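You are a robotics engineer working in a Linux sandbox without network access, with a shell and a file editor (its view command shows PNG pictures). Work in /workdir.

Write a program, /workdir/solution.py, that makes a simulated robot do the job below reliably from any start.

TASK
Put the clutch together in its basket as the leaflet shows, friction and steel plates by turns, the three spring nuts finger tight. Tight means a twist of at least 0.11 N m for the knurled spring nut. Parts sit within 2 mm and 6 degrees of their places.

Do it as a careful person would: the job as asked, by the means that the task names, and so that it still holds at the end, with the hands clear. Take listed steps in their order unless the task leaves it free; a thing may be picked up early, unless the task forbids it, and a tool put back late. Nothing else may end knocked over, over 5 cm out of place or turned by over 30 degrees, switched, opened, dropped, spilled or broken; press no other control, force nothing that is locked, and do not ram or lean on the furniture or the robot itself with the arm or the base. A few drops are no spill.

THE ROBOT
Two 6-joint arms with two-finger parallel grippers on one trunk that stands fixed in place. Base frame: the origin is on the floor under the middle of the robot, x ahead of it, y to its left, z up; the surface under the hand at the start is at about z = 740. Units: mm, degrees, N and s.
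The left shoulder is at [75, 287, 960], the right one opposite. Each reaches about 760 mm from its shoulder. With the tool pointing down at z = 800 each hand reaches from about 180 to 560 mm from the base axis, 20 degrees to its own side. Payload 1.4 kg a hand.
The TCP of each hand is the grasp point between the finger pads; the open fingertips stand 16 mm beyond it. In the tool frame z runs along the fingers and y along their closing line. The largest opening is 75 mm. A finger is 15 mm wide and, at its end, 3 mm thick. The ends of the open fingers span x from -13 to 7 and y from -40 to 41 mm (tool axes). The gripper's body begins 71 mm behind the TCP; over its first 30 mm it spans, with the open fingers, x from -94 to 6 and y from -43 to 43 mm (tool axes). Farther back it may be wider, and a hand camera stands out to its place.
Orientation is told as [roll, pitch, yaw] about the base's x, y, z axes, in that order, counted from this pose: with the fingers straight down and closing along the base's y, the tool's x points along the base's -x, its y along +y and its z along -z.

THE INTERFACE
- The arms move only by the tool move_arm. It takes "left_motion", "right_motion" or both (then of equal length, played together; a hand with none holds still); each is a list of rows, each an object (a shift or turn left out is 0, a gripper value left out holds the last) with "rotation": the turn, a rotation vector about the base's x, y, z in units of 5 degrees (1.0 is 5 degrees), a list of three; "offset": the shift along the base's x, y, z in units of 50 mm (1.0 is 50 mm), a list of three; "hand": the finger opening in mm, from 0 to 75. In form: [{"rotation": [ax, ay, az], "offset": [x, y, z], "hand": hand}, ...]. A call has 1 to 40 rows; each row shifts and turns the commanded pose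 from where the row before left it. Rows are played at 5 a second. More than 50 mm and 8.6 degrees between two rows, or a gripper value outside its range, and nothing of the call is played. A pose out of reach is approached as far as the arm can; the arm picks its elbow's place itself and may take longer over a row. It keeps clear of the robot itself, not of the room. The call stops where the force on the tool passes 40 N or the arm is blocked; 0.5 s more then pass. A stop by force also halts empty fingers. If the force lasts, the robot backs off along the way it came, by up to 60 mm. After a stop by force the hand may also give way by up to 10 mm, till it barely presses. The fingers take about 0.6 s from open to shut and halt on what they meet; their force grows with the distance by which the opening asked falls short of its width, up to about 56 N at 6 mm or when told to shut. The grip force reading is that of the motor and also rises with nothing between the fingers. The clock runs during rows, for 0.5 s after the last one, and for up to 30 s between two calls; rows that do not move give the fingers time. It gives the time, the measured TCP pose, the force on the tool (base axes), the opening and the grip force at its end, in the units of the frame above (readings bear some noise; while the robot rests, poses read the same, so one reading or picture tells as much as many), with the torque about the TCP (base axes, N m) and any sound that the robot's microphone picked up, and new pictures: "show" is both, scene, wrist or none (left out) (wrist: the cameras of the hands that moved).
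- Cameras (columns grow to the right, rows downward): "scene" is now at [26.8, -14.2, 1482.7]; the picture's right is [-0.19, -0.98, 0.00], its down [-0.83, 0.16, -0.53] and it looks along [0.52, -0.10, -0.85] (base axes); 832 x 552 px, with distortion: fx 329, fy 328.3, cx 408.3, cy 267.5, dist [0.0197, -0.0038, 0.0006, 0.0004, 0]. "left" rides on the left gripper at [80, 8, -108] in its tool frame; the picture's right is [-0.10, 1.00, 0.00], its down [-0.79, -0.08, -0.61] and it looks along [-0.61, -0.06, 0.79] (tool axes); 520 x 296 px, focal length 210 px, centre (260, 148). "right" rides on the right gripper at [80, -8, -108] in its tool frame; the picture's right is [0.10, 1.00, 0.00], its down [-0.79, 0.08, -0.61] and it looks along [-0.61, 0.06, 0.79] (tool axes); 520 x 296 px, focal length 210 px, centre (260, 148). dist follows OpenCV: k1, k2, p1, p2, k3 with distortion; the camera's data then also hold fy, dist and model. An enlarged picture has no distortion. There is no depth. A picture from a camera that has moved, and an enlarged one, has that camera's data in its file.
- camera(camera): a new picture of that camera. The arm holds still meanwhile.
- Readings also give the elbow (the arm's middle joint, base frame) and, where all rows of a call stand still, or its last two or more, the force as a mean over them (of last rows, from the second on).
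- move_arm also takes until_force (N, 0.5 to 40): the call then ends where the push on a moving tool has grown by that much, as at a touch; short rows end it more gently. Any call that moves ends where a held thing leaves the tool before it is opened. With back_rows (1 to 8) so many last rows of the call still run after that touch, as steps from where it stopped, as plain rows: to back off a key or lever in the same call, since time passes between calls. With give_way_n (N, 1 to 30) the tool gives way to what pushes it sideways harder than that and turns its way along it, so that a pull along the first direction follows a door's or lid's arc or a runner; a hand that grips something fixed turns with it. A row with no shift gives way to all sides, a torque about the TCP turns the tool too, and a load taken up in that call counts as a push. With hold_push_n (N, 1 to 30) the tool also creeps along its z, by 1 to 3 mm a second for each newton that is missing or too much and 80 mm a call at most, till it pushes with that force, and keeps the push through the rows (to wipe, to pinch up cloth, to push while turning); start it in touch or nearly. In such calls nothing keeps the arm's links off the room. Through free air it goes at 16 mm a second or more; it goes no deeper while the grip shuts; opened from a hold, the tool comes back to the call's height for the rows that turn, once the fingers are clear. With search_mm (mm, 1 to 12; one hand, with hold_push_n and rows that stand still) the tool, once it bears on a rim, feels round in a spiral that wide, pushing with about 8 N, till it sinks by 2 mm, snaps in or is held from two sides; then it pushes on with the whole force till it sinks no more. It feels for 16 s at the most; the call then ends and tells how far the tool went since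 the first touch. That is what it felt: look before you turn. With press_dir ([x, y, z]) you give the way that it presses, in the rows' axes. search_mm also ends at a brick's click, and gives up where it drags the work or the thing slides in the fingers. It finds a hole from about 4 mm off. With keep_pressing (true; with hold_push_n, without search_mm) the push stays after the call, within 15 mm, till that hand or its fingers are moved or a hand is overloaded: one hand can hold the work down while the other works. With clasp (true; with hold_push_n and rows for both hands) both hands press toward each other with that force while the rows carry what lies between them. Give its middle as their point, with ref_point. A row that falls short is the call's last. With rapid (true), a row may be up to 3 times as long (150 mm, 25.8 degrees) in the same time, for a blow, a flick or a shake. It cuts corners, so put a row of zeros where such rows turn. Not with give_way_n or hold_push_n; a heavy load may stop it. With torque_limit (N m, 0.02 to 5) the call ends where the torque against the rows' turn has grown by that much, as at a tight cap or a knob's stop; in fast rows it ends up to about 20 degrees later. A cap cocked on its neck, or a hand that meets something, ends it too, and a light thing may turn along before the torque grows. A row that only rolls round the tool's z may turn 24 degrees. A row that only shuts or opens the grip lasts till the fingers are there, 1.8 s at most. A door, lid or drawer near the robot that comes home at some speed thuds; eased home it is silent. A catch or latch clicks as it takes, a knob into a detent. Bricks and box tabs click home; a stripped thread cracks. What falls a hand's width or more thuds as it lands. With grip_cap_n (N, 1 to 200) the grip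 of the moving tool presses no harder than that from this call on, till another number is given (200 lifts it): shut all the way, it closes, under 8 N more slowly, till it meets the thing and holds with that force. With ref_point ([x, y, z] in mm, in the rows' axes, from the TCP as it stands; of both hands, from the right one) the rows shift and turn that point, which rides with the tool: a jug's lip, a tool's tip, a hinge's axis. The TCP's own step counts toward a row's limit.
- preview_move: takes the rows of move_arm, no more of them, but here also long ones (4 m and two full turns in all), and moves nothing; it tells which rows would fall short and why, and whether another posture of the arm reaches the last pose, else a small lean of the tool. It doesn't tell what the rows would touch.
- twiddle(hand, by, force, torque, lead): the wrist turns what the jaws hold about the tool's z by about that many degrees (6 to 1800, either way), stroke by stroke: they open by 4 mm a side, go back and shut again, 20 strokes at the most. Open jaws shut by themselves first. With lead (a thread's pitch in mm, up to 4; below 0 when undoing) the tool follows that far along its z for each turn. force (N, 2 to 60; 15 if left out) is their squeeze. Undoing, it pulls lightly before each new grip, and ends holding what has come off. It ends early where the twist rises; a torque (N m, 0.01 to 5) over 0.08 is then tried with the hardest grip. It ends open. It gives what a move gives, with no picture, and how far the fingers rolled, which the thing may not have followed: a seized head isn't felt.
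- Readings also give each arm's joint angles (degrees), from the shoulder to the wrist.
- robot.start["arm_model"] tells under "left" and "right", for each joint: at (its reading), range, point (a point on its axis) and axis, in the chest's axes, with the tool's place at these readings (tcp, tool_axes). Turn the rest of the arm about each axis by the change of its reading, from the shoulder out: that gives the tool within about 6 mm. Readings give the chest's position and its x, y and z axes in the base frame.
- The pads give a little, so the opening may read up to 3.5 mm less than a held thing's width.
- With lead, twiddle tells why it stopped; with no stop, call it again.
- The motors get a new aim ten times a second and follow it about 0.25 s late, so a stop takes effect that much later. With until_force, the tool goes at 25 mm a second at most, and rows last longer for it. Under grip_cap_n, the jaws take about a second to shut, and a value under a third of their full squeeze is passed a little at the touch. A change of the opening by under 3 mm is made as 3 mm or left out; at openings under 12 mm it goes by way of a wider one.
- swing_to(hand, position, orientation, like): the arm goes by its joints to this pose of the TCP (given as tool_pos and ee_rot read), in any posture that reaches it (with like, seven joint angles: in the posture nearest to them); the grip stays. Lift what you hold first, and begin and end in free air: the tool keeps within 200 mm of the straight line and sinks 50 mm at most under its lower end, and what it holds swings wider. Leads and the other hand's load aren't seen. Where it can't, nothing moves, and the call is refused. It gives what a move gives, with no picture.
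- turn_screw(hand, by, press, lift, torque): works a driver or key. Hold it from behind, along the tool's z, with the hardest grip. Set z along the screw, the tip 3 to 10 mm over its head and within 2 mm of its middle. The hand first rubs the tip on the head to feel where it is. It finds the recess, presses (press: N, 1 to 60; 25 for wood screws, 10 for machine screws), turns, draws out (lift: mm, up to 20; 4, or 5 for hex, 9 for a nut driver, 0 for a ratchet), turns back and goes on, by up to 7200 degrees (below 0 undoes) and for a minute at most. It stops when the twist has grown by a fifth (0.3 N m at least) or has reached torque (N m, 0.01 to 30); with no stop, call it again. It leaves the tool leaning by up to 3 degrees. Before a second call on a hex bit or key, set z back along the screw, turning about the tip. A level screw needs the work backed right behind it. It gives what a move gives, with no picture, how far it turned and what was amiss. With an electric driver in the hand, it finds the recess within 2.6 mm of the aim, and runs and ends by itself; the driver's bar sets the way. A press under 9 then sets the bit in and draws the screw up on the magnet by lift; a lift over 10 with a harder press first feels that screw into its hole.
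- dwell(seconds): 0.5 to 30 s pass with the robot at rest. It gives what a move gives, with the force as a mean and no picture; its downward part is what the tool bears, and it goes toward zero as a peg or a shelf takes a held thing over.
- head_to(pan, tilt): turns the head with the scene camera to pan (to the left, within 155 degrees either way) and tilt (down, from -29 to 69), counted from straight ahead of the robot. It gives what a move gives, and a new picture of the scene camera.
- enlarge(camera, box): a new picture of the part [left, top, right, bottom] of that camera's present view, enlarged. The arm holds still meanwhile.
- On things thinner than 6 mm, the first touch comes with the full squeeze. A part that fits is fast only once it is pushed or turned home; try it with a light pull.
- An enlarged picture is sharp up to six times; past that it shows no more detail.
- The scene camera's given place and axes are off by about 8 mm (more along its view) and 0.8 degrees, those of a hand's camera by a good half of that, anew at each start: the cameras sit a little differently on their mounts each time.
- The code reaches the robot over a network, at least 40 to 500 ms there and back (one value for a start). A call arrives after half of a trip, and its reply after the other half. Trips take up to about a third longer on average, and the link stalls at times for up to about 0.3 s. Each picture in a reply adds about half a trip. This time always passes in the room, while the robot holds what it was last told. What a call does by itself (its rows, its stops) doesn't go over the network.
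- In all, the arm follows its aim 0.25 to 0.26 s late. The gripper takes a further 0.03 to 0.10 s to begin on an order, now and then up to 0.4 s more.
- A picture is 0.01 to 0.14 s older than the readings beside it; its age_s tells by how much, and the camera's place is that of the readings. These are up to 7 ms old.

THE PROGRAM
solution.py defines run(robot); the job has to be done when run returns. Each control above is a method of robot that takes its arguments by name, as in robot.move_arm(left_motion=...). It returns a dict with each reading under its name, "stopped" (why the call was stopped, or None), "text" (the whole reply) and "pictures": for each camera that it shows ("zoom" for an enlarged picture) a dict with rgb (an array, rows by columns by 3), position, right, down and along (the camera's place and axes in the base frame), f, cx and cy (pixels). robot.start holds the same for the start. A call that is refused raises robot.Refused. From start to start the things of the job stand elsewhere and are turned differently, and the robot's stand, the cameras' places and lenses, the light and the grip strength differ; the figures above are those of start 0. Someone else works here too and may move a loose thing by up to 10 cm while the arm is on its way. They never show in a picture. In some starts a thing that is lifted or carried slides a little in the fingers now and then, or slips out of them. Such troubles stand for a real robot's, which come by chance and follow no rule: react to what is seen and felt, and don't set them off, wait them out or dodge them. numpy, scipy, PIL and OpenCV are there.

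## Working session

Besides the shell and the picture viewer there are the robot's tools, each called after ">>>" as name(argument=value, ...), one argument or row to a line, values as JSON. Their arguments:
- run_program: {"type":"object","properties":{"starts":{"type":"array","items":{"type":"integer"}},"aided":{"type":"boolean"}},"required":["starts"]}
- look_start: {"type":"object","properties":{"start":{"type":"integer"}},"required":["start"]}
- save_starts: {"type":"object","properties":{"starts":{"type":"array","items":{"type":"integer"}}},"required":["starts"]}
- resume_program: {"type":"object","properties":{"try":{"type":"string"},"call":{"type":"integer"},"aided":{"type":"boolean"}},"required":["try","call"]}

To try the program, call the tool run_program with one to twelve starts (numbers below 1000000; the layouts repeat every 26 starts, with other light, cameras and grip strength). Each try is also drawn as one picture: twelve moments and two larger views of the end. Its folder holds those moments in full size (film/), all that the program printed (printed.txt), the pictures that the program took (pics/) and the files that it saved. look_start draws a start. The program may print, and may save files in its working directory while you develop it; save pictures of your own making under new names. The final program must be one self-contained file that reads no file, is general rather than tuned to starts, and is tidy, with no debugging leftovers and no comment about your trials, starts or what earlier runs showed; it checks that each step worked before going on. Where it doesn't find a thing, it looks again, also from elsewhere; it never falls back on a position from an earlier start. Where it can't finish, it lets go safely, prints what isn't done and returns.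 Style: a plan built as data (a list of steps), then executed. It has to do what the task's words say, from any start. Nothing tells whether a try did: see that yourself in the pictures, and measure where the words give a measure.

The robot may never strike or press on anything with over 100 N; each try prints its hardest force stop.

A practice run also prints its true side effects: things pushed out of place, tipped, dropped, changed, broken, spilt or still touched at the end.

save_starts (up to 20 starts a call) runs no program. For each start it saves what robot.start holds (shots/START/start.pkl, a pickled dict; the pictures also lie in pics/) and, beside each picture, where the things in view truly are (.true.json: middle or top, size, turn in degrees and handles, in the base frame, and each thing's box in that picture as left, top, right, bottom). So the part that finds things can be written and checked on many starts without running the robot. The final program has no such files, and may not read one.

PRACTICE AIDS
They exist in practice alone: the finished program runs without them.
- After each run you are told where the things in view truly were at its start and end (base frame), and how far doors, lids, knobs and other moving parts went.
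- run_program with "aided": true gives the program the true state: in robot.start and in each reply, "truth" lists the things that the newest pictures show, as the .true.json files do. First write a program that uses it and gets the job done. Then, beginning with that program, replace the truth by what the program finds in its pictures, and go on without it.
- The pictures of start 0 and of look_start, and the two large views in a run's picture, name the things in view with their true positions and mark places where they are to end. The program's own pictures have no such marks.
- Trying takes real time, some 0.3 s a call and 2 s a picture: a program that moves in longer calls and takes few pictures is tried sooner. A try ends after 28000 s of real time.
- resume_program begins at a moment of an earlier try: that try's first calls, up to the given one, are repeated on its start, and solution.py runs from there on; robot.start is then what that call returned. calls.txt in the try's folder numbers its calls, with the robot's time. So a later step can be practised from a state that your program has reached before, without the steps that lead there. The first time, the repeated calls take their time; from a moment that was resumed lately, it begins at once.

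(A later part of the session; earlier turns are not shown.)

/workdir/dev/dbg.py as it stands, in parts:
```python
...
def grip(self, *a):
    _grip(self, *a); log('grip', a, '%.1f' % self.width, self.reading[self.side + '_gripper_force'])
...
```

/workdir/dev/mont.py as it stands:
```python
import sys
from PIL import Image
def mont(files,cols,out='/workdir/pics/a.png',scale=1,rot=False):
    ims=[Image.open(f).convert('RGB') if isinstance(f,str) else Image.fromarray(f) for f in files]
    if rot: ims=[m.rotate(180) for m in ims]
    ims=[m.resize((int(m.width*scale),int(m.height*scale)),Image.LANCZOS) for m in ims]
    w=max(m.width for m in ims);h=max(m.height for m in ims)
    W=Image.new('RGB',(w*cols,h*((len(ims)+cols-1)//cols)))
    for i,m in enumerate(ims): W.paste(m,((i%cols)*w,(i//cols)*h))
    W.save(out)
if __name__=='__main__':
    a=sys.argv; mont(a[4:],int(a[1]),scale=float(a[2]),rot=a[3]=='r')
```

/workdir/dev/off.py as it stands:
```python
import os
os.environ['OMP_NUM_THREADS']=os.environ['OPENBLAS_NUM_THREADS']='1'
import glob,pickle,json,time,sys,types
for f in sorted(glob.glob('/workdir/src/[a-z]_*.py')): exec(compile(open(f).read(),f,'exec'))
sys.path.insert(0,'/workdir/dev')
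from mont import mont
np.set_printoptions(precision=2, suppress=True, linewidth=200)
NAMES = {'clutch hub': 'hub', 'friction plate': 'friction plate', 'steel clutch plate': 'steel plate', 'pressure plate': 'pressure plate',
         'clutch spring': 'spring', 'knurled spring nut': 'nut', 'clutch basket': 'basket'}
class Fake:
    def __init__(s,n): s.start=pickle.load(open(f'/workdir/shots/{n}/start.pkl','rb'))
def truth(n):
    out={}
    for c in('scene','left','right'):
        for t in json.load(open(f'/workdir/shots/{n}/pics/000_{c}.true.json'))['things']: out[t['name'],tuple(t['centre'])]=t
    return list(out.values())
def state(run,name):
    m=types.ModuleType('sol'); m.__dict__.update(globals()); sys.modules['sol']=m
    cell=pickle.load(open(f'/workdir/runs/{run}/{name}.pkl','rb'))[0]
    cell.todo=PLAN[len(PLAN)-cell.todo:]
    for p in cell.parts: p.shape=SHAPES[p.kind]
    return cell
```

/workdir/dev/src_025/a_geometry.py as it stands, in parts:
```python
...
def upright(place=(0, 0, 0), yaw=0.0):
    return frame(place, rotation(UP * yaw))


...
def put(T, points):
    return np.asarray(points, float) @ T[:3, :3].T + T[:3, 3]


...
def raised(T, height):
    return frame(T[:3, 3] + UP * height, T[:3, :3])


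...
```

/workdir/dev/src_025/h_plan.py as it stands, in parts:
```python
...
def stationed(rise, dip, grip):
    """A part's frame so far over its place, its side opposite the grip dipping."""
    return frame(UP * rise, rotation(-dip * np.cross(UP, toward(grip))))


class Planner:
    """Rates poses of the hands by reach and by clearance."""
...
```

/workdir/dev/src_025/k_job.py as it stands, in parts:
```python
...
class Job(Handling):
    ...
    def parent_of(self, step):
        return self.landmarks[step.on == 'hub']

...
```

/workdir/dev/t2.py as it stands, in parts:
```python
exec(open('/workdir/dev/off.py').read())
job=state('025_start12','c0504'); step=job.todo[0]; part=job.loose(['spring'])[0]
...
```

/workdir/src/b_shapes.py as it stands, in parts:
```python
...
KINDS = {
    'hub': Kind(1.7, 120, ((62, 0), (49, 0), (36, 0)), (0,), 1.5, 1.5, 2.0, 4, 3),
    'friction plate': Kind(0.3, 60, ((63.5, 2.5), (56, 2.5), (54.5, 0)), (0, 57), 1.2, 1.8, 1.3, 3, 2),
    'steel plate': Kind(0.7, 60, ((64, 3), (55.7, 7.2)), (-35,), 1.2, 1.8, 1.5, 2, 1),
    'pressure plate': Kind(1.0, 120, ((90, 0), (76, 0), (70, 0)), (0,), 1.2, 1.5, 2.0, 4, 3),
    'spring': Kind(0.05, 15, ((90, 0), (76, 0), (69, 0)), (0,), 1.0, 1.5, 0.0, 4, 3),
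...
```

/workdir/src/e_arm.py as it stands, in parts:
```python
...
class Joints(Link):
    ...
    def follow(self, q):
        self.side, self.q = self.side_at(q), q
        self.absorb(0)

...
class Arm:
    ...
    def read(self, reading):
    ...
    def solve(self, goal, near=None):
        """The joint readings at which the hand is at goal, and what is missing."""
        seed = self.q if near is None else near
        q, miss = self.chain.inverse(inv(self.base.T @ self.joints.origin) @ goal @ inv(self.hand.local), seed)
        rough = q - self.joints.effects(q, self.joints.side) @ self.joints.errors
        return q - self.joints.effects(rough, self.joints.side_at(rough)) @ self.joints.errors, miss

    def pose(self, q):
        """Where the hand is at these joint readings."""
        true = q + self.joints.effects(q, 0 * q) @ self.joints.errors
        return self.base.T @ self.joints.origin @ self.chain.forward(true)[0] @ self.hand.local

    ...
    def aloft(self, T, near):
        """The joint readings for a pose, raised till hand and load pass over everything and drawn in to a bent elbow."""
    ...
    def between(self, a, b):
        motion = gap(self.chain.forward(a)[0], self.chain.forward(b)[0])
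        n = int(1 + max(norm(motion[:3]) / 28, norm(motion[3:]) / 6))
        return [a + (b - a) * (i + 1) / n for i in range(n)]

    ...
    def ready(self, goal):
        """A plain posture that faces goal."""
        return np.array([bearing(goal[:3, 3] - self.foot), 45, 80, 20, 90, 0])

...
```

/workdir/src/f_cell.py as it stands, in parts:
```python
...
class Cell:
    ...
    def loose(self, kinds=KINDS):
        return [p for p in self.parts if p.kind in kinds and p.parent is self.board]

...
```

```bash
cd /workdir && awk '/===== screw on nut 1/{f=1} f' runs/027_start10/log.txt | grep -v ' fit \|best of\|STOCK' | cut -c1-200 | head -90
```

```text
  1118 c644  ===== screw on nut 1
  1118 c644  take Move(1.1 nut(402.5 -221.1 746.5 | -0.0 lean 0.0) right tilt 41 open 30 gc 0.6)
  1135 c650   aligned fingers [-0.1  0.2 -0.3 -0.1 -0.1 -0.4]
  1143 c657   aligned fingers [ 0.9  0.4 -1.1 -0.2  0.  -0.2]
  1145 c658   grip (0,) 16.8 53.8
  1147 c660  take -> True
  1147 c660  set_in right grip [. .]
  1165 c676   aligned nut [ 0.1  0.4  1.   0.4  0.8 -0.1]
  1165 c676   feel [-0.3 -0.3 -6.8 -0.4 -0.8  0.1] (1.2, 2.2, 0.0)
  1174 c679   worked True [ 0.2  0.3  0.4  0.  -0.1 -0.4] in hand [-0.1  0.1 -1.4 -0.3 -0.1 -0.1]
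  1174 c679  start_thread right
  1177 c680  let_go right hub(606.4 -97.5 783.0 | 0.6 lean 0.1)
  1180 c682   grip (22.1,) 22.6 0.0
  1183 c683  inspect right screw on nut 1 (629.1 -96.9 831.4 | -0.0 lean 0.0)
  1183 c685  inspect -> nut(628.8 -93.2 835.2 | 1.4 lean 3.0)
  1183 c685  LIES [ 0.5  3.4  9.7 -2.  -2.   0. ] 0.40
  1183 c685  take Move(1.1 nut(628.8 -93.2 835.2 | 1.4 lean 3.0) right tilt 41 open 30 gc 0.6)
  1192 c691   aligned fingers [ 0.8 -0.8  1.5 -0.6  0.3 -0.3]
  1198 c696   aligned fingers [ 0.8  0.8 -0.1 -0.1 -0.4  0.1]
  1200 c697   grip (0,) 16.8 54.7
  1202 c699  take -> True
  1202 c699  set_in right grip [. .]
  1202 c699   !! set_in Mishap the right hand cannot reach where it is to go
  1202 c699  clear
  1206 c700   lay_down right
  1209 c701    !! lay_down Mishap the right arm has fallen short of a move
  1214 c703   lay_down right
  1216 c704    !! lay_down Mishap the right arm has fallen short of a move
  1218 c705  take_stock screw on nut 1
  1218 c705   survey right . [nut]
  1227 c710   SOUND right hand out of reach, approached as far as the arm can: row 17 (row 17: joint 4 at its end (1 is at the shoulder); short by 15.0 mm and 3.0 degrees)
  1227 c710   !! take_stock Mishap the right arm has fallen short of a move
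  1227 c710  clear
  1229 c711   SOUND heard: thud, thud, thud, thud
  1229 c711   grip (21.1,) 21.1 0.1
  1230 c712  take_stock screw on nut 1
  1230 c712   survey None . .
  1239 c716   !! take_stock Mishap the right arm has fallen short of a move
  1239 c716  clear
  1240 c717   grip (27.1,) 27.1 0.0
  1242 c718  take_stock screw on nut 1
  1242 c718   survey right . [nut]
  1247 c720   survey None . .
  1256 c725   !! take_stock Mishap the basket is not seen where it was
  1256 c725  clear
  1258 c726   grip (33.1,) 33.1 0.1
  1260 c727  take_stock screw on nut 1
  1260 c727   survey right . [nut]
  1269 c731   survey None . .
  1278 c736   !! take_stock Mishap the basket is not seen where it was
  1278 c736  clear
  1280 c737   grip (39.1,) 39.1 0.1
  1281 c738  take_stock screw on nut 1
  1281 c738   survey right . [nut]
  1287 c740   survey None . .
  1296 c745   !! take_stock Mishap the basket is not seen where it was
  1296 c745  clear
  1298 c746   grip (45.1,) 45.1 0.1
  1305 c748  END cpu 156
```

View /workdir/runs/027_start10/film.png

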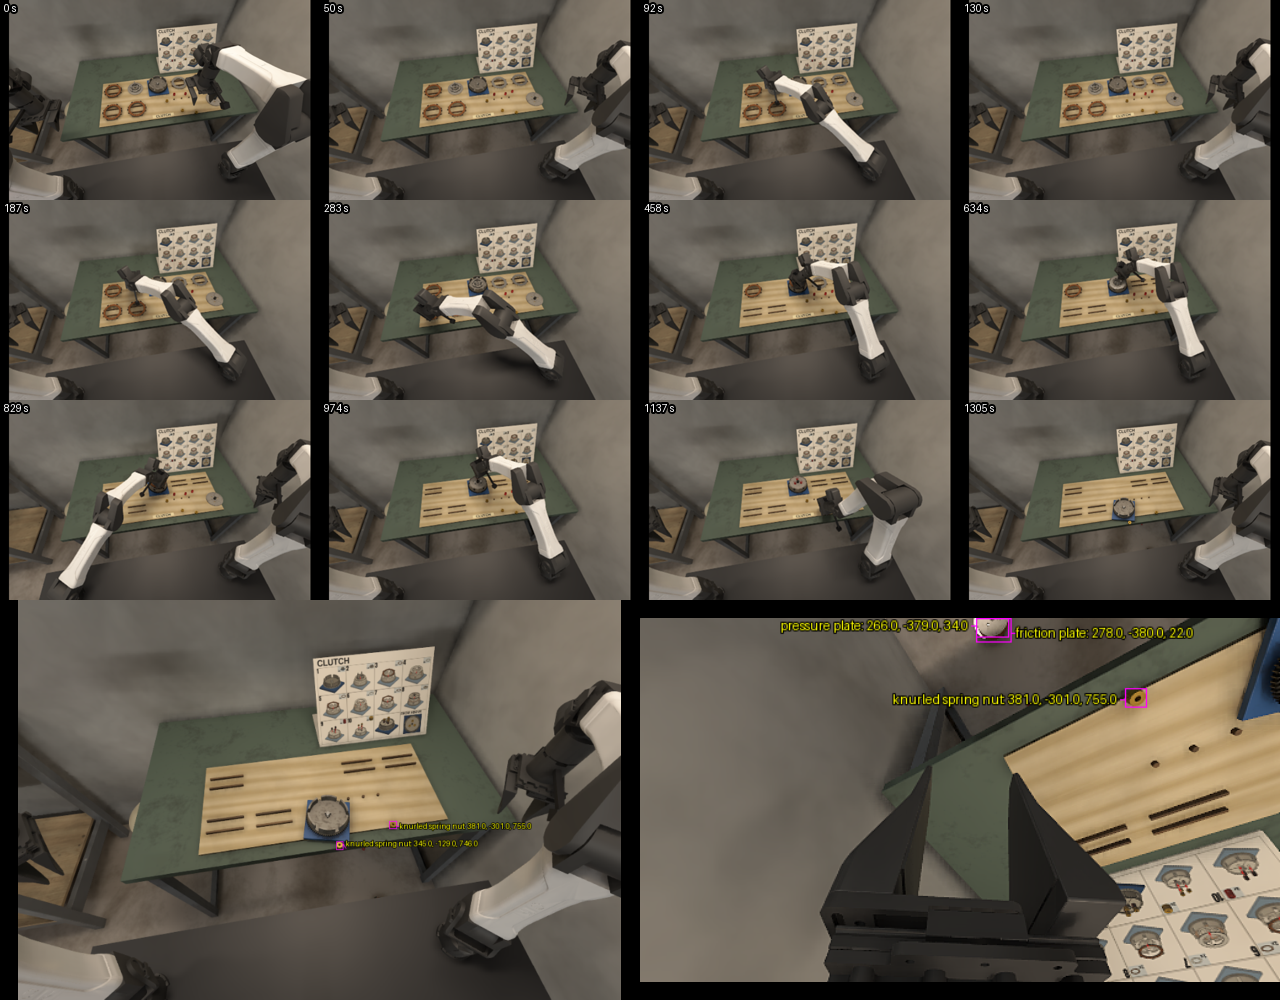

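```bash
cd /workdir && for s in 0 1 2 9 11 12; do echo "## $s"; grep -n -B4 'fallen short' runs/027_start$s/log.txt | grep -v ' fit \|^--' | cut -c1-190 | head -22; done
```

```text
## 0
926-  1797 c1145   grip (0,) 16.7 55.7
928-  1799 c1147  take -> True
929-  1799 c1147  set_in right grip [. .]
930:  1802 c1148   !! set_in Mishap the right arm has fallen short of a move
## 1
1035-  1840 c953   grip (0,) 16.3 57.3
1037-  1842 c955  take -> True
1038-  1842 c955  set_in right grip [. .]
1039:  1846 c956   !! set_in Mishap the right arm has fallen short of a move
## 2
1095-  1487 c1011  take Move(0.5 nut(321.1 -206.1 740.6 | 0.0 lean 0.0) right tilt 28 open 30 gc 0.0)
1098-  1497 c1015   SOUND right hand out of reach, approached as far as the arm can: row 1 (row 1: the arm would meet the robot's body; short by 4.0 mm and 0.0 degrees)
1099:  1497 c1015   !! take Mishap the right arm has fallen short of a move
1108-  1504 c1021   STOCK nut(319.1 -204.9 740.5 | 0.0 lean 0.1) 0.56
1109-  1504 c1021  take Move(0.7 nut(319.1 -204.9 740.5 | 0.0 lean 0.1) right tilt 28 open 30 gc 0.0)
1111-  1509 c1024   SOUND right hand out of reach, approached as far as the arm can: row 2 (row 2: the arm would meet the robot's body; short by 12.0 mm and 0.0 degrees)
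1112:  1509 c1024   !! take Mishap the right arm has fallen short of a move
1121-  1516 c1030   STOCK nut(318.4 -205.5 740.6 | 0.0 lean 0.0) 0.55
1122-  1516 c1030  take Move(0.7 nut(318.4 -205.5 740.6 | 0.0 lean 0.0) right tilt 28 open 30 gc 0.0)
1124-  1521 c1033   SOUND right hand out of reach, approached as far as the arm can: row 2 (row 2: the arm would meet the robot's body; short by 15.0 mm and 1.0 degrees)
1125:  1521 c1033   !! take Mishap the right arm has fallen short of a move
## 9
476-   558 c388   worked True [-0.1 -0.1 -3.8 -0.  -0.   0.2] in hand [-0.4 -0.1  1.4 -0.   0.1 -0.7]
477-   558 c388   worked True [-0.1 -0.1 -2.3 -1.3  2.1  0.2] in hand [-0.4 -0.1  1.4 -0.   0.1 -0.7]
478-   558 c388  let_go left basket(624.9 -97.3 750.2 | 0.4 lean 0.1)
479-   561 c390   grip (22.9,) 23.2 0.1
480:   563 c391   !! let_go Mishap the left arm has fallen short of a move
## 11
1123-  1498 c1142   grip (0,) 16.5 56.8
1125-  1500 c1144  take -> True
1126-  1500 c1144  set_in left grip [. .]
1127:  1503 c1145   !! set_in Mishap the left arm has fallen short of a move
1138-  1520 c1159    best of 13 nut 0.50 (423.7 74.3 749.5 | -0.1 lean 0.3) 0.6s
1139-  1520 c1159    best of 1 nut 0.50 (423.7 74.3 749.5 | -0.1 lean 0.3) 0.0s
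1141:  1527 c1160   !! take_stock Mishap the left arm has fallen short of a move
1152-  1529 c1165   STOCK nut(376.3 -145.6 746.6 | -0.0 lean 0.0) 0.63
1153-  1529 c1165   STOCK nut(423.3 74.9 750.0 | 0.0 lean 0.0) 0.66
1154-  1529 c1165  take Move(0.8 nut(423.3 74.9 750.0 | 0.0 lean 0.0) left tilt 35 open 30 gc 0.2)
1155:  1537 c1166   !! take Mishap the left arm has fallen short of a move
## 12
812-  1345 c789  ===== screw on nut 3
813-  1345 c789  relay [nut(322.2 -142.7 744.8 | -178.7 lean 38.4)]
814-  1345 c789   take Move(1.4 nut(322.2 -142.7 744.8 | -178.7 lean 38.4) right tilt 10 open 30 gc 0.6)
815-  1355 c791    SOUND right hand out of reach, approached as far as the arm can: row 14 (row 14: the arm would meet the robot's body; short by 7.0 mm and 0.0 degrees)
816:  1355 c791    !! take Mishap the right arm has fallen short of a move
817:  1355 c791   !! relay Mishap the right arm has fallen short of a move
840-  1384 c807  take -> False
841-  1384 c807  relay [nut(318.7 -142.7 744.6 | -70.9 lean 32.5)]
842-  1384 c807   take Move(1.3 nut(318.7 -142.7 744.6 | -70.9 lean 32.5) right tilt 10 open 30 gc 0.6)
843-  1395 c809    SOUND right hand out of reach, approached as far as the arm can: row 16 (row 16: the arm would meet the robot's body; short by 18.0 mm and 0.0 degrees)
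844:  1395 c809    !! take Mishap the right arm has fallen short of a move
845:  1395 c809   !! relay Mishap the right arm has fallen short of a move
852-  1403 c814   survey None . .
853-  1403 c815   STOCK nut(318.5 -144.7 745.7 | -179.9 lean 32.9) 0.56
854-  1403 c815  take Move(8.0 nut(318.5 -144.7 745.7 | -179.9 lean 32.9) right tilt 28 open 30 gc 0.0)
855-  1408 c816   SOUND right hand out of reach, approached as far as the arm can: row 15 (row 15: the arm would meet the robot's body; short by 10.0 mm and 1.0 degrees)
856:  1408 c816   !! take Mishap the right arm has fallen short of a move
859-  1410 c818  take_stock screw on nut 3
860-  1410 c818   survey right . [nut]
861-  1410 c820    best of 13 nut 0.58 (309.9 -161.7 745.6 | -0.5 lean 41.6) 0.6s
863:  1415 c821   !! take_stock Mishap the right arm has fallen short of a move
870-  1418 c825   STOCK nut(320.4 -142.6 745.1 | -71.4 lean 33.1) 0.68
```

```bash
cd /workdir && ls runs/027_start0 | grep -v '^f[0-9]\|pkl'; sed -n '1147,1150p' runs/027_start0/calls.txt | cut -c1-400; grep -n 'take Move' runs/027_start0/log.txt | tail -3 | cut -c1-150;  grep 'take Move' runs/027_start1/log.txt | tail -4 | cut -c1-150; awk '/===== screw on nut 3/{f=1} f' runs/027_start1/log.txt | grep -v ' fit \|best of\|STOCK\|twist' | cut -c1-170 | head -70
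```

```text
calls.txt
film
film.png
log.txt
pics
printed.txt
solution.py
1147 1799.0 s enlarge
1148 1802.5 s move_arm
1149 1804.5 s move_arm
1150 1807.7 s move_arm
794:  1222 c747  take Move(0.5 nut(335.5 -196.1 750.6 | -0.0 lean 0.0) right tilt 28 open 30 gc 0.0)
910:  1770 c1119  take Move(0.1 nut(326.5 -88.0 750.5 | 0.0 lean 0.0) right tilt 20 open 30 gc 0.1)
943:  1829 c1163  take Move(0.9 nut(410.4 21.1 750.4 | -0.0 lean 0.0) right tilt 20 open 30 gc 0.1)
  1806 c929  take Move(1.2 nut(392.6 -86.9 748.8 | -0.0 lean 0.0) right tilt 41 open 30 gc 0.6)
  1874 c971  take Move(1.3 nut(418.6 54.0 748.7 | 0.0 lean 0.0) right tilt 41 open 30 gc 0.6)
  2462 c1286   take Move(8.9 nut(468.3 85.7 771.1 | 179.6 lean 55.9) right tilt 20 open 30 gc 5.1)
  2483 c1296  take Move(3.9 nut(582.9 234.9 759.7 | -51.1 lean 29.1) left tilt 46 open 30 gc 1.1)
  1806 c929  ===== screw on nut 3
  1806 c929  take Move(1.2 nut(392.6 -86.9 748.8 | -0.0 lean 0.0) right tilt 41 open 30 gc 0.6)
  1821 c936   aligned fingers [ 1.   0.2 -1.1  0.4 -0.4  0.4]
  1838 c952   aligned fingers [ 2.   1.2 -0.4  0.2 -0.3 -0.1]
  1840 c953   grip (0,) 16.3 57.3
  1842 c955  take -> True
  1842 c955  set_in right grip [. .]
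  1846 c956   !! set_in Mishap the right arm has fallen short of a move
  1846 c956  clear
  1848 c957   lay_down right
  1858 c963    feel [ -0.4   0.5 -10.1   0.1  -0.1   0.2] (1.5, 0.0, 0.0, 14)
  1862 c964    let_go right fingers(0.0 0.0 748.7 | 0.0 lean 0.0)
  1864 c966     grip (21.8,) 21.5 0.1
  1866 c967  take_stock screw on nut 3
  1866 c967   survey right . [nut]
  1874 c970   survey None . .
  1874 c971  take Move(1.3 nut(418.6 54.0 748.7 | 0.0 lean 0.0) right tilt 41 open 30 gc 0.6)
  1887 c979   aligned fingers [0.8 0.3 0.7 1.  0.3 0.1]
  1904 c995   aligned fingers [ 2.   1.9  0.4  0.6 -0.2  0.4]
  1906 c996   grip (0,) 16.3 56.8
  1908 c998  take -> True
  1908 c998  set_in right grip [. .]
  1924 c1014   aligned nut [ 0.3 -0.2 -0.8 -0.5 -0.7 -0.4]
  1924 c1014   feel [-0.1 -0.  -4.9  0.5  0.7  0.4] (1.2, 2.2, 0.0)
  1932 c1017   feel [-5.7 -3.4 -3.4 -0.3  1.1  0.3] (1.2, 2.2, 0.0)
  1940 c1020   worked True [-0.2 -0.2  0.5  0.3 -1.  -0.5] in hand [ 1.7 -0.1 -1.6  0.6  0.2  0.5]
  1940 c1020  start_thread right
  1944 c1021  let_go right hub(602.8 -10.3 784.9 | 0.4 lean 1.0)
  1946 c1023   grip (21.8,) 21.5 0.1
  1949 c1024  inspect right screw on nut 3 (592.3 -29.9 833.3 | -0.0 lean 0.0)
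  1949 c1026  inspect -> nut(592.2 -29.6 833.4 | 0.4 lean 0.3)
  1949 c1026  LIES [-0.2  0.5  6.  -0.2 -0.7  0. ] 0.56
  1949 c1026  run
  1973 c1044   aligned fingers [ 2.4  0.8  2.2  1.3 -1.2  0.3]
  1988 c1058   aligned fingers [ 1.7  0.6 -0.2  0.9  0.1  0.1]
  2021 c1068   rise 4.77 [-0.2  0.5  4.8 -0.  -0.8  0.2]
  2055 c1077   rise 3.90 [-0.2  0.5  3.9  0.  -0.8  0.2]
  2086 c1084   rise 3.02 [-0.2  0.5  3.  -0.  -0.8  0.2]
  2117 c1092   rise 2.13 [-0.2  0.5  2.1  0.  -0.8  0.2]
  2148 c1099   rise 1.26 [-0.3  0.5  1.3  0.  -0.8  0.2]
  2178 c1106   rise 0.39 [-0.2  0.5  0.4  0.  -0.8  0.2]
  2188 c1111   firm_stroke [0.09 0.16 0.27 0.30]
  2190 c1112    grip (0, 50.0) 16.6 41.5
  2199 c1118    grip (25.0,) 24.4 0.1
  2202 c1119   firm_stroke -> False
  2202 c1120   rise 0.26 [-0.2  0.5  0.3  0.1 -0.7  0.2]
  2202 c1120   firm_stroke [0.09 0.16 0.27 0.30]
  2205 c1121    grip (0, 50.0) 16.6 41.1
  2214 c1127    grip (25.0,) 24.8 0.1
  2217 c1128   firm_stroke -> False
  2217 c1129   rise 0.16 [-0.2  0.5  0.2  0.1 -0.7  0.2]
  2217 c1129   firm_stroke [0.09 0.16 0.27 0.30]
  2220 c1130    grip (0, 50.0) 16.6 41.0
  2229 c1136    grip (25.0,) 24.8 0.0
  2232 c1137   firm_stroke -> False
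  2232 c1138   rise 0.08 [-0.2  0.5  0.1  0.1 -0.7  0.2]
  2232 c1138   firm_stroke [0.09 0.16 0.27 0.30]
  2234 c1139    grip (0, 50.0) 16.6 51.7
  2244 c1145    grip (25.0,) 24.8 0.0
  2246 c1146   firm_stroke -> False
  2246 c1147   rise 0.01 [-0.2  0.5  0.   0.1 -0.8  0.2]
  2246 c1147   firm_stroke [0.09 0.16 0.27 0.30]
  2248 c1148    grip (0, 50.0) 16.6 41.4
  2258 c1154    grip (25.0,) 24.4 0.1
  2261 c1155   firm_stroke -> False
  2261 c1156   rise -0.07 [-0.2  0.5 -0.1  0.1 -0.7  0.2]
  2261 c1156   firm_stroke [0.09 0.16 0.27 0.30]
  2263 c1157    grip (0, 50.0) 16.6 41.6
  2273 c1163    grip (25.0,) 24.4 0.1
  2275 c1164   firm_stroke -> False
```

```bash
cd /workdir && cat > dev/u1.py <<'E'
exec(open('/workdir/dev/off.py').read())
run,name=sys.argv[1:3]
job=state(run,name); step=job.todo[0]; print(step.title)
print(job.arms[1].chain.range.T)
parent,kind=job.parent_of(step),KINDS[step.kind]
level = put(inv(job.basket.T) @ parent.T, step.place)[2]
seats = [parent.T @ upright(step.place, turn) for turn in range(0, 360, kind.period)]
move=None
for part in job.loose([step.kind]):
    move=Planner(job,part).move(seats,kind.stations[-1][0]-level,kind.stations[-1][1],move.cost if move else 30,0) or move
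arm=move.arm; print(move.cost,arm.side,move.part.place)
T=move.part.T@move.flip@move.grip.frame
q=arm.solve(T,arm.ready(T))[0]; print('grip q',q)
arm.joints.follow(arm.solve(raised(T,40),q)[0])
goal=raised(move.seat@stationed(kind.stations[0][0]-level,0,move.grip),25)@move.grip.frame
end,miss=arm.solve(goal,arm.ready(goal))
up, over = arm.aloft(arm.hand.T, arm.q), arm.aloft(goal, end)
across = [arm.aloft(arm.pose(q), q) for q in arm.between(up, over)]
for q in arm.between(arm.q, up) + across + arm.between(over, end): print(np.round(q),np.round(arm.pose(q)[:3,3]))
E
python dev/u1.py 027_start1 c0929; python dev/u1.py 027_start0 c1119
```

```text
screw on nut 3
[[-146.  -86.   14.  -86.    4. -116.]
 [ 171.  116.  173.   86.  176.  116.]]
1.150495083687084 right [392.57 -86.94 748.79]
grip q [ 31.57  29.56 131.27 -18.94  89.23   6.02]
[ 31.  18. 128.  -4.  89.   6.] [389. -88. 832.]
[ 31.  15. 125.   2.  89.   6.] [389. -88. 856.]
[ 31.  11. 123.   7.  89.   6.] [387. -90. 881.]
[ 30.  17. 114.  11.  88.   5.] [419. -77. 888.]
[ 30.  23. 104.  15.  88.   5.] [449. -66. 893.]
[29. 29. 95. 19. 87.  4.] [478. -56. 897.]
[28. 35. 85. 23. 87.  3.] [505. -48. 898.]
[27. 40. 75. 27. 86.  3.] [529. -42. 897.]
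[27. 46. 66. 31. 86.  2.] [552. -38. 894.]
[26. 52. 56. 34. 85.  1.] [572. -35. 889.]
[25. 58. 47. 38. 85.  1.] [589. -35. 883.]
[25. 58. 47. 38. 85.  1.] [589. -34. 883.]
screw on nut 3
[[-146.  -86.   14.  -86.    4. -116.]
 [ 171.  116.  173.   86.  176.  116.]]
0.12194468528022452 right [326.47 -87.99 750.5 ]
grip q [ 34.98  25.85 125.29   7.09  85.4   -7.29]
[ 35.  17. 120.  21.  85.  -7.] [325. -89. 834.]
[ 35.  14. 117.  27.  85.  -8.] [326. -89. 858.]
[ 35.  11. 115.  32.  85.  -8.] [324. -90. 882.]
[ 33.  17. 105.  36.  86.  -7.] [355. -80. 890.]
[32. 23. 96. 39. 86. -6.] [385. -71. 895.]
[31. 29. 87. 43. 86. -6.] [413. -64. 899.]
[30. 35. 77. 46. 87. -5.] [440. -59. 900.]
[28. 41. 68. 50. 87. -4.] [465. -57. 899.]
[27. 46. 58. 53. 87. -4.] [488. -57. 896.]
[26. 52. 49. 57. 87. -3.] [509. -59. 892.]
[25. 58. 40. 61. 88. -2.] [527. -64. 885.]
[25. 58. 40. 61. 88. -2.] [526. -63. 886.]
```

```bash
cd /workdir && grep -n -B7 -A1 'STOPPED.*blocked' runs/027_start11/log.txt | grep -v ' fit \|best of' | cut -c1-200; grep -h 'SOUND' runs/027_start*/log.txt | cut -c12-200 | sed 's/[0-9.]\+/N/g' | sort | uniq -c
```

```text
320-   314 c239  inspect -> steel plate(608.8 46.2 793.5 | 0.3 lean 0.2)
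321-   314 c239  LIES [-0.3  0.1  0.2  0.   0.2  0.4] 0.70
322-   314 c239  ===== put in friction plate 2
323-   314 c239  take Move(4.8 friction plate(458.9 202.3 758.7 | -0.1 lean 0.2) left tilt 46 open 28 gc 1.1)
324:   323 c240   STOPPED stopped in row 25 (right hand): the arm was blocked; the commanded pose is now the measured one
325-   323 c240   !! take Mishap stopped in row 25 (right hand): the arm was blocked; the commanded pose is now the measured one
--
694-   620 c477  inspect -> steel plate(608.1 46.9 799.1 | 0.2 lean 0.2)
695-   620 c477  LIES [ 0.   0.4  0.3 -0.1  0.  -0. ] 0.77
696-   620 c477  ===== put in friction plate 3
697-   620 c477  take Move(9.1 friction plate(464.4 358.4 759.0 | 59.4 lean 0.2) left tilt 41 open 28 gc 4.6)
698:   628 c478   STOPPED stopped in row 26 (right hand): the arm was blocked; the commanded pose is now the measured one
699-   628 c478   !! take Mishap stopped in row 26 (right hand): the arm was blocked; the commanded pose is now the measured one
--
821-   739 c578  inspect -> pressure plate(607.1 46.2 804.6 | 0.4 lean 0.1)
822-   739 c578  LIES [-0.7 -0.3 -0.1 -0.1  0.2  0. ] 0.60
823-   739 c578  ===== put on spring 1
824-   739 c578  take Move(1.2 spring(453.0 -116.5 750.2 | 0.0 lean 0.0) left tilt 41 open 27 gc 0.6)
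825:   749 c579   STOPPED stopped in row 25 (right hand): the arm was blocked; the commanded pose is now the measured one
826-   749 c579   !! take Mishap stopped in row 25 (right hand): the arm was blocked; the commanded pose is now the measured one
--
960-   900 c706  inspect -> spring(594.8 26.1 809.4 | 0.9 lean 1.0)
961-   900 c706  LIES [-1.2 -0.4  0.8  0.3 -1.  -0. ] 0.50
962-   900 c706  ===== screw on nut 1
963-   900 c706  take Move(1.2 nut(431.7 -43.0 750.1 | -0.0 lean 0.0) left tilt 41 open 30 gc 0.6)
964:   912 c707   STOPPED stopped in row 23 (right hand): the arm was blocked; the commanded pose is now the measured one
965-   912 c707   !! take Mishap stopped in row 23 (right hand): the arm was blocked; the commanded pose is now the measured one
      3     SOUND right hand out of reach, approached as far as the arm can: row N (row N: the arm would meet the robot's body; short by N mm and N degrees)
      1    SOUND heard: thud, thud, thud, thud
      1    SOUND right hand out of reach, approached as far as the arm can: row N (row N: joint N at its end (N is at the shoulder); short by N mm and N degrees)
      1    SOUND right hand out of reach, approached as far as the arm can: row N (row N: the arm would meet the robot's body; short by N mm and N degrees)
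      1 N   SOUND right hand out of reach, approached as far as the arm can: row N (row N: the arm is stretched; short by N mm and N degrees)
      3 N   SOUND right hand out of reach, approached as far as the arm can: row N (row N: the arm would meet the robot's body; short by N mm and N degrees)
```

```bash
cd /workdir && awk '/===== screw on nut 2/{f=1} f' runs/027_start7/log.txt | grep -v ' fit \|best of\|STOCK\|twist\|survey' | cut -c1-170 | head -40; echo; awk '/===== screw on nut 1/{f=1} f' runs/027_start11/log.txt | grep -v ' fit \|best of\|STOCK\|twist\|survey\|rise\|firm_s\|grip (' | cut -c1-170 | head -90
```

```text
   998 c638  ===== screw on nut 2
   998 c638  take Move(4.1 nut(382.5 -245.7 745.7 | 0.0 lean 0.0) left tilt 41 open 30 gc 0.6)
  1020 c656   aligned fingers [-2.4  3.3 -5.1  1.6  0.   0.3]
  1031 c670   aligned fingers [ 0.5 -1.  -0.3 -0.8 -1.4  0.3]
  1032 c671   grip (0,) 16.6 49.8
  1034 c673  take -> True
  1034 c673  set_in left grip [. .]
  1058 c701   aligned nut [-2.1  0.9 -3.4 -0.1 -1.1 -0.1]
  1058 c701   feel [ 2.3 -1.  -2.2  0.1  1.1  0.1] (1.2, 2.2, 0.0)
  1064 c704   worked True [-1.6  0.8  0.6 -0.3 -0.  -0.1] in hand [ 0.9  0.1 -1.2  0.2 -0.7  0.2]
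  1064 c704  start_thread left
  1067 c705  let_go left hub(608.5 4.7 785.1 | 2.5 lean 1.3)
  1071 c707   grip (21.9,) 21.6 0.1
  1072 c708  inspect left screw on nut 2 (595.9 24.6 833.6 | 0.0 lean 0.0)
  1072 c710  inspect -> nut(596.1 24.9 833.6 | 2.8 lean 0.2)
  1072 c710  LIES [-1.1  0.5  6.   0.5 -1.2 -0. ] 0.55
  1072 c710  run
  1093 c728   aligned fingers [-4.   2.2 -6.9  1.1  0.8 -0.1]
  1093 c728   !! run Mishap the left hand does not get to where it should
  1093 c728  clear
  1094 c729   grip (30.4,) 30.4 0.0
  1096 c730  take_stock screw on nut 2
  1108 c736   inspect left screw on nut 2
  1108 c738   inspect -> nut(595.7 25.0 833.5 | 7.3 lean 0.1)
  1108 c738  run
  1125 c752   aligned fingers [-0.1 -0.4 -0.8  0.  -0.8  0.5]
  1138 c768   aligned fingers [-3.9  2.1 -6.   2.1  0.8  0.8]
  1138 c768   !! run Mishap the left hand does not get to where it should
  1138 c768  clear
  1140 c769   grip (30.4,) 30.4 0.0
  1142 c770  take_stock screw on nut 2
  1154 c776   inspect left screw on nut 2
  1154 c778   inspect -> nut(595.5 24.2 833.8 | -1.6 lean 0.1)
  1154 c778  run
  1173 c796   aligned fingers [-1.5  1.2 -3.   0.   0.1  0. ]
  1186 c812   aligned fingers [-4.3  2.4 -7.3  1.1  0.2  0.5]
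  1186 c812   !! run Mishap the left hand does not get to where it should
  1186 c812  clear
  1188 c813   grip (30.4,) 30.4 0.1
  1190 c814  take_stock screw on nut 2

   900 c706  ===== screw on nut 1
   900 c706  take Move(1.2 nut(431.7 -43.0 750.1 | -0.0 lean 0.0) left tilt 41 open 30 gc 0.6)
   912 c707   STOPPED stopped in row 23 (right hand): the arm was blocked; the commanded pose is now the measured one
   912 c707   !! take Mishap stopped in row 23 (right hand): the arm was blocked; the commanded pose is now the measured one
   912 c707  clear
   914 c709  take_stock screw on nut 1
   914 c713  take Move(1.4 nut(431.6 -42.9 750.1 | 0.0 lean 0.0) left tilt 41 open 30 gc 0.6)
   931 c722   aligned fingers [ 1.1 -1.   0.9 -1.3 -0.2  0. ]
   932 c724   aligned fingers [ 1.  -0.5 -0.3 -0.5 -0.5 -0. ]
   935 c727  take -> True
   935 c727  set_in left grip [. .]
   955 c755   aligned nut [ 0.5 -0.2 -5.2 -0.2 -0.9  0.2]
   955 c755   worked True [ 0.5 -0.2  0.5 -0.2 -0.9  0.2] in hand [ 0.9  0.1 -1.2  0.2  1.1 -0.2]
   955 c755  start_thread left
   957 c756  let_go left hub(607.4 46.3 786.2 | -0.2 lean 0.3)
   961 c759  inspect left screw on nut 1 (630.6 45.8 834.7 | 0.0 lean 0.0)
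   961 c761  inspect -> nut(629.8 46.6 834.9 | -0.1 lean 0.4)
   961 c761  LIES [-0.2  0.6  6.4  0.2 -0.2  0. ] 0.58
   961 c761  run
   980 c779   aligned fingers [-4.2  2.2 -9.9  1.7 -0.4  0.5]
   980 c779   !! run Mishap the left hand does not get to where it should
   980 c779  clear
   982 c781  take_stock screw on nut 1
   996 c789   inspect left screw on nut 1
   996 c791   inspect -> nut(630.1 46.2 834.5 | -4.3 lean 0.1)
   996 c791  run
  1008 c803   aligned fingers [-0.1  0.3 -1.6  0.2 -0.3 -0.8]
  1014 c812   aligned fingers [-0.1 -0.6  0.8 -0.1  0.2  0.7]
  1467 c1107  ===== screw on nut 2
  1467 c1107  take Move(0.8 nut(389.3 -65.8 750.0 | 0.0 lean 0.0) left tilt 35 open 30 gc 0.2)
  1485 c1125   aligned fingers [-2.3  2.2 -4.5 -0.8 -1.  -0.1]
  1497 c1141   aligned fingers [-0.7  0.8 -2.2 -1.3 -0.7  0.2]
  1500 c1144  take -> True
  1500 c1144  set_in left grip [. .]
  1503 c1145   !! set_in Mishap the left arm has fallen short of a move
  1503 c1145  clear
  1505 c1146   lay_down left
  1513 c1152    feel [ -4.2   3.  -23.    0.4   1.8  -0.6] (1.5, 0.0, 0.0, 14)
  1517 c1153    let_go left fingers(0.0 0.0 749.9 | 0.0 lean 0.0)
  1520 c1156  take_stock screw on nut 2
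  1527 c1160   !! take_stock Mishap the left arm has fallen short of a move
  1527 c1160  clear
  1529 c1162  take_stock screw on nut 2
  1529 c1165  take Move(0.8 nut(423.3 74.9 750.0 | 0.0 lean 0.0) left tilt 35 open 30 gc 0.2)
  1537 c1166   !! take Mishap the left arm has fallen short of a move
  1537 c1166  clear
  1541 c1168  take_stock screw on nut 2
  1547 c1173  take Move(1.5 nut(422.4 73.8 749.9 | -0.0 lean 0.0) left tilt 41 open 30 gc 0.6)
  1556 c1180   aligned fingers [-0.5  0.2 -0.3  0.8 -0.   0.3]
  1559 c1185   aligned fingers [ 0.8 -0.2 -0.2  0.2 -0.9  0.1]
  1562 c1188  take -> True
  1562 c1188  set_in left grip [. .]
  1582 c1216   aligned nut [-0.6 -0.4 -2.9 -2.4 -1.6 -0.3]
  1582 c1216   feel [ 0.9 -0.4 -2.6  2.4  1.6  0.3] (1.2, 2.2, 0.0)
  1588 c1219   worked False [-2.6  1.1  0.4 -0.3 -2.2 -0.3] in hand [ 1.2  0.1 -1.5  0.  -0.8  0.3]
  1605 c1245   aligned nut [-2.7  1.  -4.7 -0.6 -1.2 -0.5]
  1605 c1245   !! set_in Mishap the left hand does not get to where it should
  1605 c1245  clear
  1607 c1246   lay_down left
  1615 c1252    feel [ 3.7 -2.4 -5.8 -0.1 -0.1 -0.7] (1.5, 0.0, 0.0, 14)
  1618 c1253    let_go left fingers(0.0 0.0 749.9 | 0.0 lean 0.0)
  1622 c1256  take_stock screw on nut 2
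  1629 c1261  take Move(2.0 nut(418.3 75.4 749.8 | 0.0 lean 0.1) left tilt 35 open 30 gc 0.2)
  1640 c1269   aligned fingers [-1.3 -0.2  0.1 -0.8 -0.5 -0.5]
  1642 c1273   aligned fingers [-0.8  0.4 -0.  -0.3 -0.2 -0.5]
  1645 c1276  take -> True
  1645 c1276  set_in left grip [. .]
  1666 c1304   aligned nut [-2.4  1.3 -5.8  0.2 -1.3  0.2]
  1666 c1304   !! set_in Mishap the left hand does not get to where it should
  1666 c1304  clear
  1667 c1305   lay_down left
  1675 c1311    feel [-0.2  0.6 -7.6 -0.2  0.3  0.2] (1.5, 0.0, 0.0, 14)
  1678 c1312    let_go left fingers(0.0 0.0 749.9 | 0.0 lean 0.0)
  1682 c1315  take_stock screw on nut 2
  1689 c1320  take Move(1.9 nut(415.5 76.0 749.8 | -0.0 lean 0.0) left tilt 41 open 30 gc 0.6)
  1698 c1326   aligned fingers [ 0.8  0.1 -1.6  0.9 -0.2  0.5]
  1700 c1330   aligned fingers [ 0.4 -0.6 -0.3  0.2 -0.6  0.3]
  1703 c1333  take -> True
  1703 c1333  set_in left grip [. .]
  1723 c1361   aligned nut [-0.1 -0.   1.9 -1.3 -0.8 -0.3]
  1723 c1361   feel [ 0.2 -0.5 -7.5  1.3  0.8  0.3] (1.2, 2.2, 0.0)
  1730 c1364   worked False [-2.4  1.5  0.5 -0.3 -2.1 -0. ] in hand [ 0.1  0.2 -0.6 -0.4 -1.5  0.6]
  1747 c1390   aligned nut [-2.4  1.4 -3.5 -1.1 -1.1  0.2]
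  1747 c1390   feel [ 2.6 -1.8 -2.1  1.1  1.1 -0.2] (1.2, 2.2, 0.0)
  1754 c1393   worked False [-2.4  1.6  0.8 -0.3  0.1 -0.2] in hand [ 0.1  0.1 -0.6 -0.3 -3.1  0.6]
  1771 c1419   aligned nut [-2.1  1.3 -4.4 -1.1 -0.8  0.1]
  1771 c1419   feel [ 2.2 -1.6 -1.2  1.1  0.8 -0.1] (1.2, 2.2, 0.0)
  1777 c1422   worked False [-2.5  1.9  0.9 -0.3 -0.1 -0.1] in hand [ 0.4  0.1 -0.8 -0.4 -4.2  0.6]
  1779 c1423   !! set_in Mishap the nut does not go in
  1779 c1423  clear
```

```bash
cd /workdir && cat > dev/u2.py <<'E'
exec(open('/workdir/dev/off.py').read())
for run in sys.argv[1:]:
    print(run)
    for f in sorted(glob.glob(f'/workdir/runs/{run}/c*.pkl'))[2::3]+sorted(glob.glob(f'/workdir/runs/{run}/c*.pkl'))[-1:]:
        job=state(run,f[-9:-4])
        print(' ',f[-9:-4],*[f'{a.side[0]} b{a.bias} f{a.friction}' for a in job.arms])
E
python dev/u2.py 027_start7 027_start11 027_start1 027_start4
```

```text
027_start7
  c0020 l b[-0.07 -0.26  0.15 -0.07  0.08  0.11] f[0.12 1.05 0.36 0.68 0.37 0.37] r b[-0.   -0.25  0.2   0.09  0.09  0.04] f[0.17 0.95 0.3  0.73 0.43 0.38]
  c0166 l b[ 0.04 -0.35  0.21 -0.01  0.01  0.09] f[0.14 1.1  0.35 0.52 0.33 0.33] r b[ 0.09 -0.41  0.25 -0.34 -0.06  0.05] f[0.17 0.98 0.58 0.79 0.35 0.33]
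  c0296 l b[ 0.28 -0.15 -0.14 -0.14  0.17 -0.02] f[0.16 1.14 0.38 0.51 0.42 0.33] r b[ 0.04 -0.37  0.21 -0.1   0.17  0.1 ] f[0.12 1.12 0.56 0.8  0.33 0.33]
  c0398 l b[ 0.18  0.29 -1.29  0.62  0.43  0.2 ] f[0.16 1.14 0.45 0.47 0.36 0.37] r b[ 0.03 -0.58  0.57 -0.3   0.24  0.23] f[0.12 1.07 0.52 0.64 0.33 0.34]
  c0638 l b[ 0.34  1.38 -1.4   1.4   0.57  0.04] f[0.19 1.15 0.67 0.9  0.45 0.44] r b[ 0.11 -0.46  0.37  0.05  0.37  0.12] f[0.12 1.01 0.34 0.55 0.33 0.34]
027_start11
  c0021 l b[-0.   -0.04 -0.09  0.25  0.15  0.06] f[0.12 0.97 0.45 0.6  0.35 0.33] r b[-0.1  -0.15 -0.21  0.46  0.12 -0.03] f[0.12 0.97 0.44 0.49 0.44 0.38]
  c0239 l b[-0.04 -0.39  0.09  0.29  0.15  0.11] f[0.12 0.94 0.63 0.75 0.33 0.33] r b[-0.1   0.19 -0.45 -0.02 -0.1   0.12] f[0.16 1.12 0.58 0.64 0.46 0.42]
  c0537 l b[-0.02  0.68 -1.29  0.84 -0.08 -0.17] f[0.14 1.1  0.42 0.49 0.38 0.35] r b[-0.49  0.19 -1.12  0.04 -0.67 -0.14] f[0.29 1.23 0.5  0.5  0.5  0.44]
  c0650 l b[-0.47  1.29 -1.4   1.17 -0.53 -0.09] f[0.19 1.04 0.41 0.73 0.33 0.33] r b[ 0.2   0.25 -1.04  0.11 -0.12 -0.24] f[0.27 1.01 0.5  0.54 0.38 0.38]
  c1107 l b[-0.53  1.4  -1.4   1.4  -1.37  0.27] f[0.15 1.72 0.67 1.12 0.44 0.35] r b[ 0.24  0.3  -1.16  1.16 -0.3  -0.14] f[0.26 1.01 0.59 0.51 0.53 0.37]
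027_start1
  c0021 l b[-0.06 -0.24  0.04  0.04  0.24  0.04] f[0.12 0.96 0.29 0.73 0.33 0.33] r b[ 0.02 -0.08  0.19  0.05  0.11 -0.  ] f[0.12 0.97 0.34 0.78 0.35 0.36]
  c0194 l b[-0.16 -0.2  -0.36  0.16 -0.08 -0.07] f[0.14 0.95 0.53 0.72 0.33 0.33] r b[ 0.33  0.41 -1.4   1.4   0.68 -0.03] f[0.2  1.11 0.43 0.89 0.46 0.36]
  c0420 l b[ 0.   -0.36  0.09  0.13  0.07 -0.  ] f[0.14 0.99 0.51 0.71 0.37 0.34] r b[ 0.1   0.35 -1.16  1.16  0.6   0.09] f[0.15 1.09 0.43 1.   0.41 0.33]
  c0551 l b[-0.07 -0.35  0.21 -0.05  0.03  0.02] f[0.12 1.06 0.5  0.7  0.33 0.41] r b[ 0.08  0.18 -0.98  1.16  0.82 -0.03] f[0.12 0.89 0.48 0.73 0.69 0.36]
  c0929 l b[-0.02 -0.17  0.38 -0.24  0.2   0.28] f[0.15 0.83 0.3  0.48 0.4  0.36] r b[ 0.08  0.78 -1.29  1.19  0.24  0.23] f[0.12 0.95 0.67 0.98 0.41 0.33]
  c1383 l b[-0.23 -0.16  0.26 -0.26  0.16 -0.09] f[0.12 0.69 0.28 0.43 0.33 0.33] r b[ 0.26  1.23 -1.01  1.4   1.03 -0.08] f[0.28 1.4  0.59 1.12 0.53 0.33]
027_start4
  c0021 l b[-0.   -0.14 -0.01  0.36  0.06 -0.02] f[0.12 1.02 0.28 0.59 0.39 0.33] r b[ 0.   -0.13 -0.05  0.2   0.07 -0.01] f[0.13 0.99 0.5  0.67 0.41 0.38]
  c0149 l b[-0.09 -0.14 -0.29  0.   -0.02 -0.04] f[0.12 0.93 0.42 0.59 0.33 0.33] r b[-0.02 -0.02 -0.01 -0.3  -0.23 -0.21] f[0.15 1.02 0.46 0.63 0.33 0.33]
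  c0403 l b[-0.3  -0.17 -0.02 -0.28 -0.   -0.29] f[0.14 0.94 0.48 0.64 0.34 0.33] r b[-0.05 -0.2   0.15 -0.12 -0.14 -0.14] f[0.12 0.96 0.64 0.63 0.37 0.33]
  c0513 l b[-0.3  -0.17 -0.02 -0.28 -0.   -0.29] f[0.14 0.94 0.48 0.64 0.34 0.33] r b[ 0.02 -0.2   0.24 -0.33 -0.13 -0.09] f[0.12 0.69 0.67 0.6  0.37 0.33]
  c0849 l b[-0.3  -0.17 -0.02 -0.28 -0.   -0.29] f[0.14 0.94 0.48 0.64 0.34 0.33] r b[-0.04 -0.72 -0.62  0.68  0.28  0.64] f[0.19 0.8  0.58 0.59 0.38 0.35]
  c0969 l b[-0.3  -0.17 -0.02 -0.28 -0.   -0.29] f[0.14 0.94 0.48 0.64 0.34 0.33] r b[ 0.01 -0.22 -1.14  0.58  0.28  0.4 ] f[0.17 1.06 0.61 0.71 0.4  0.41]
```

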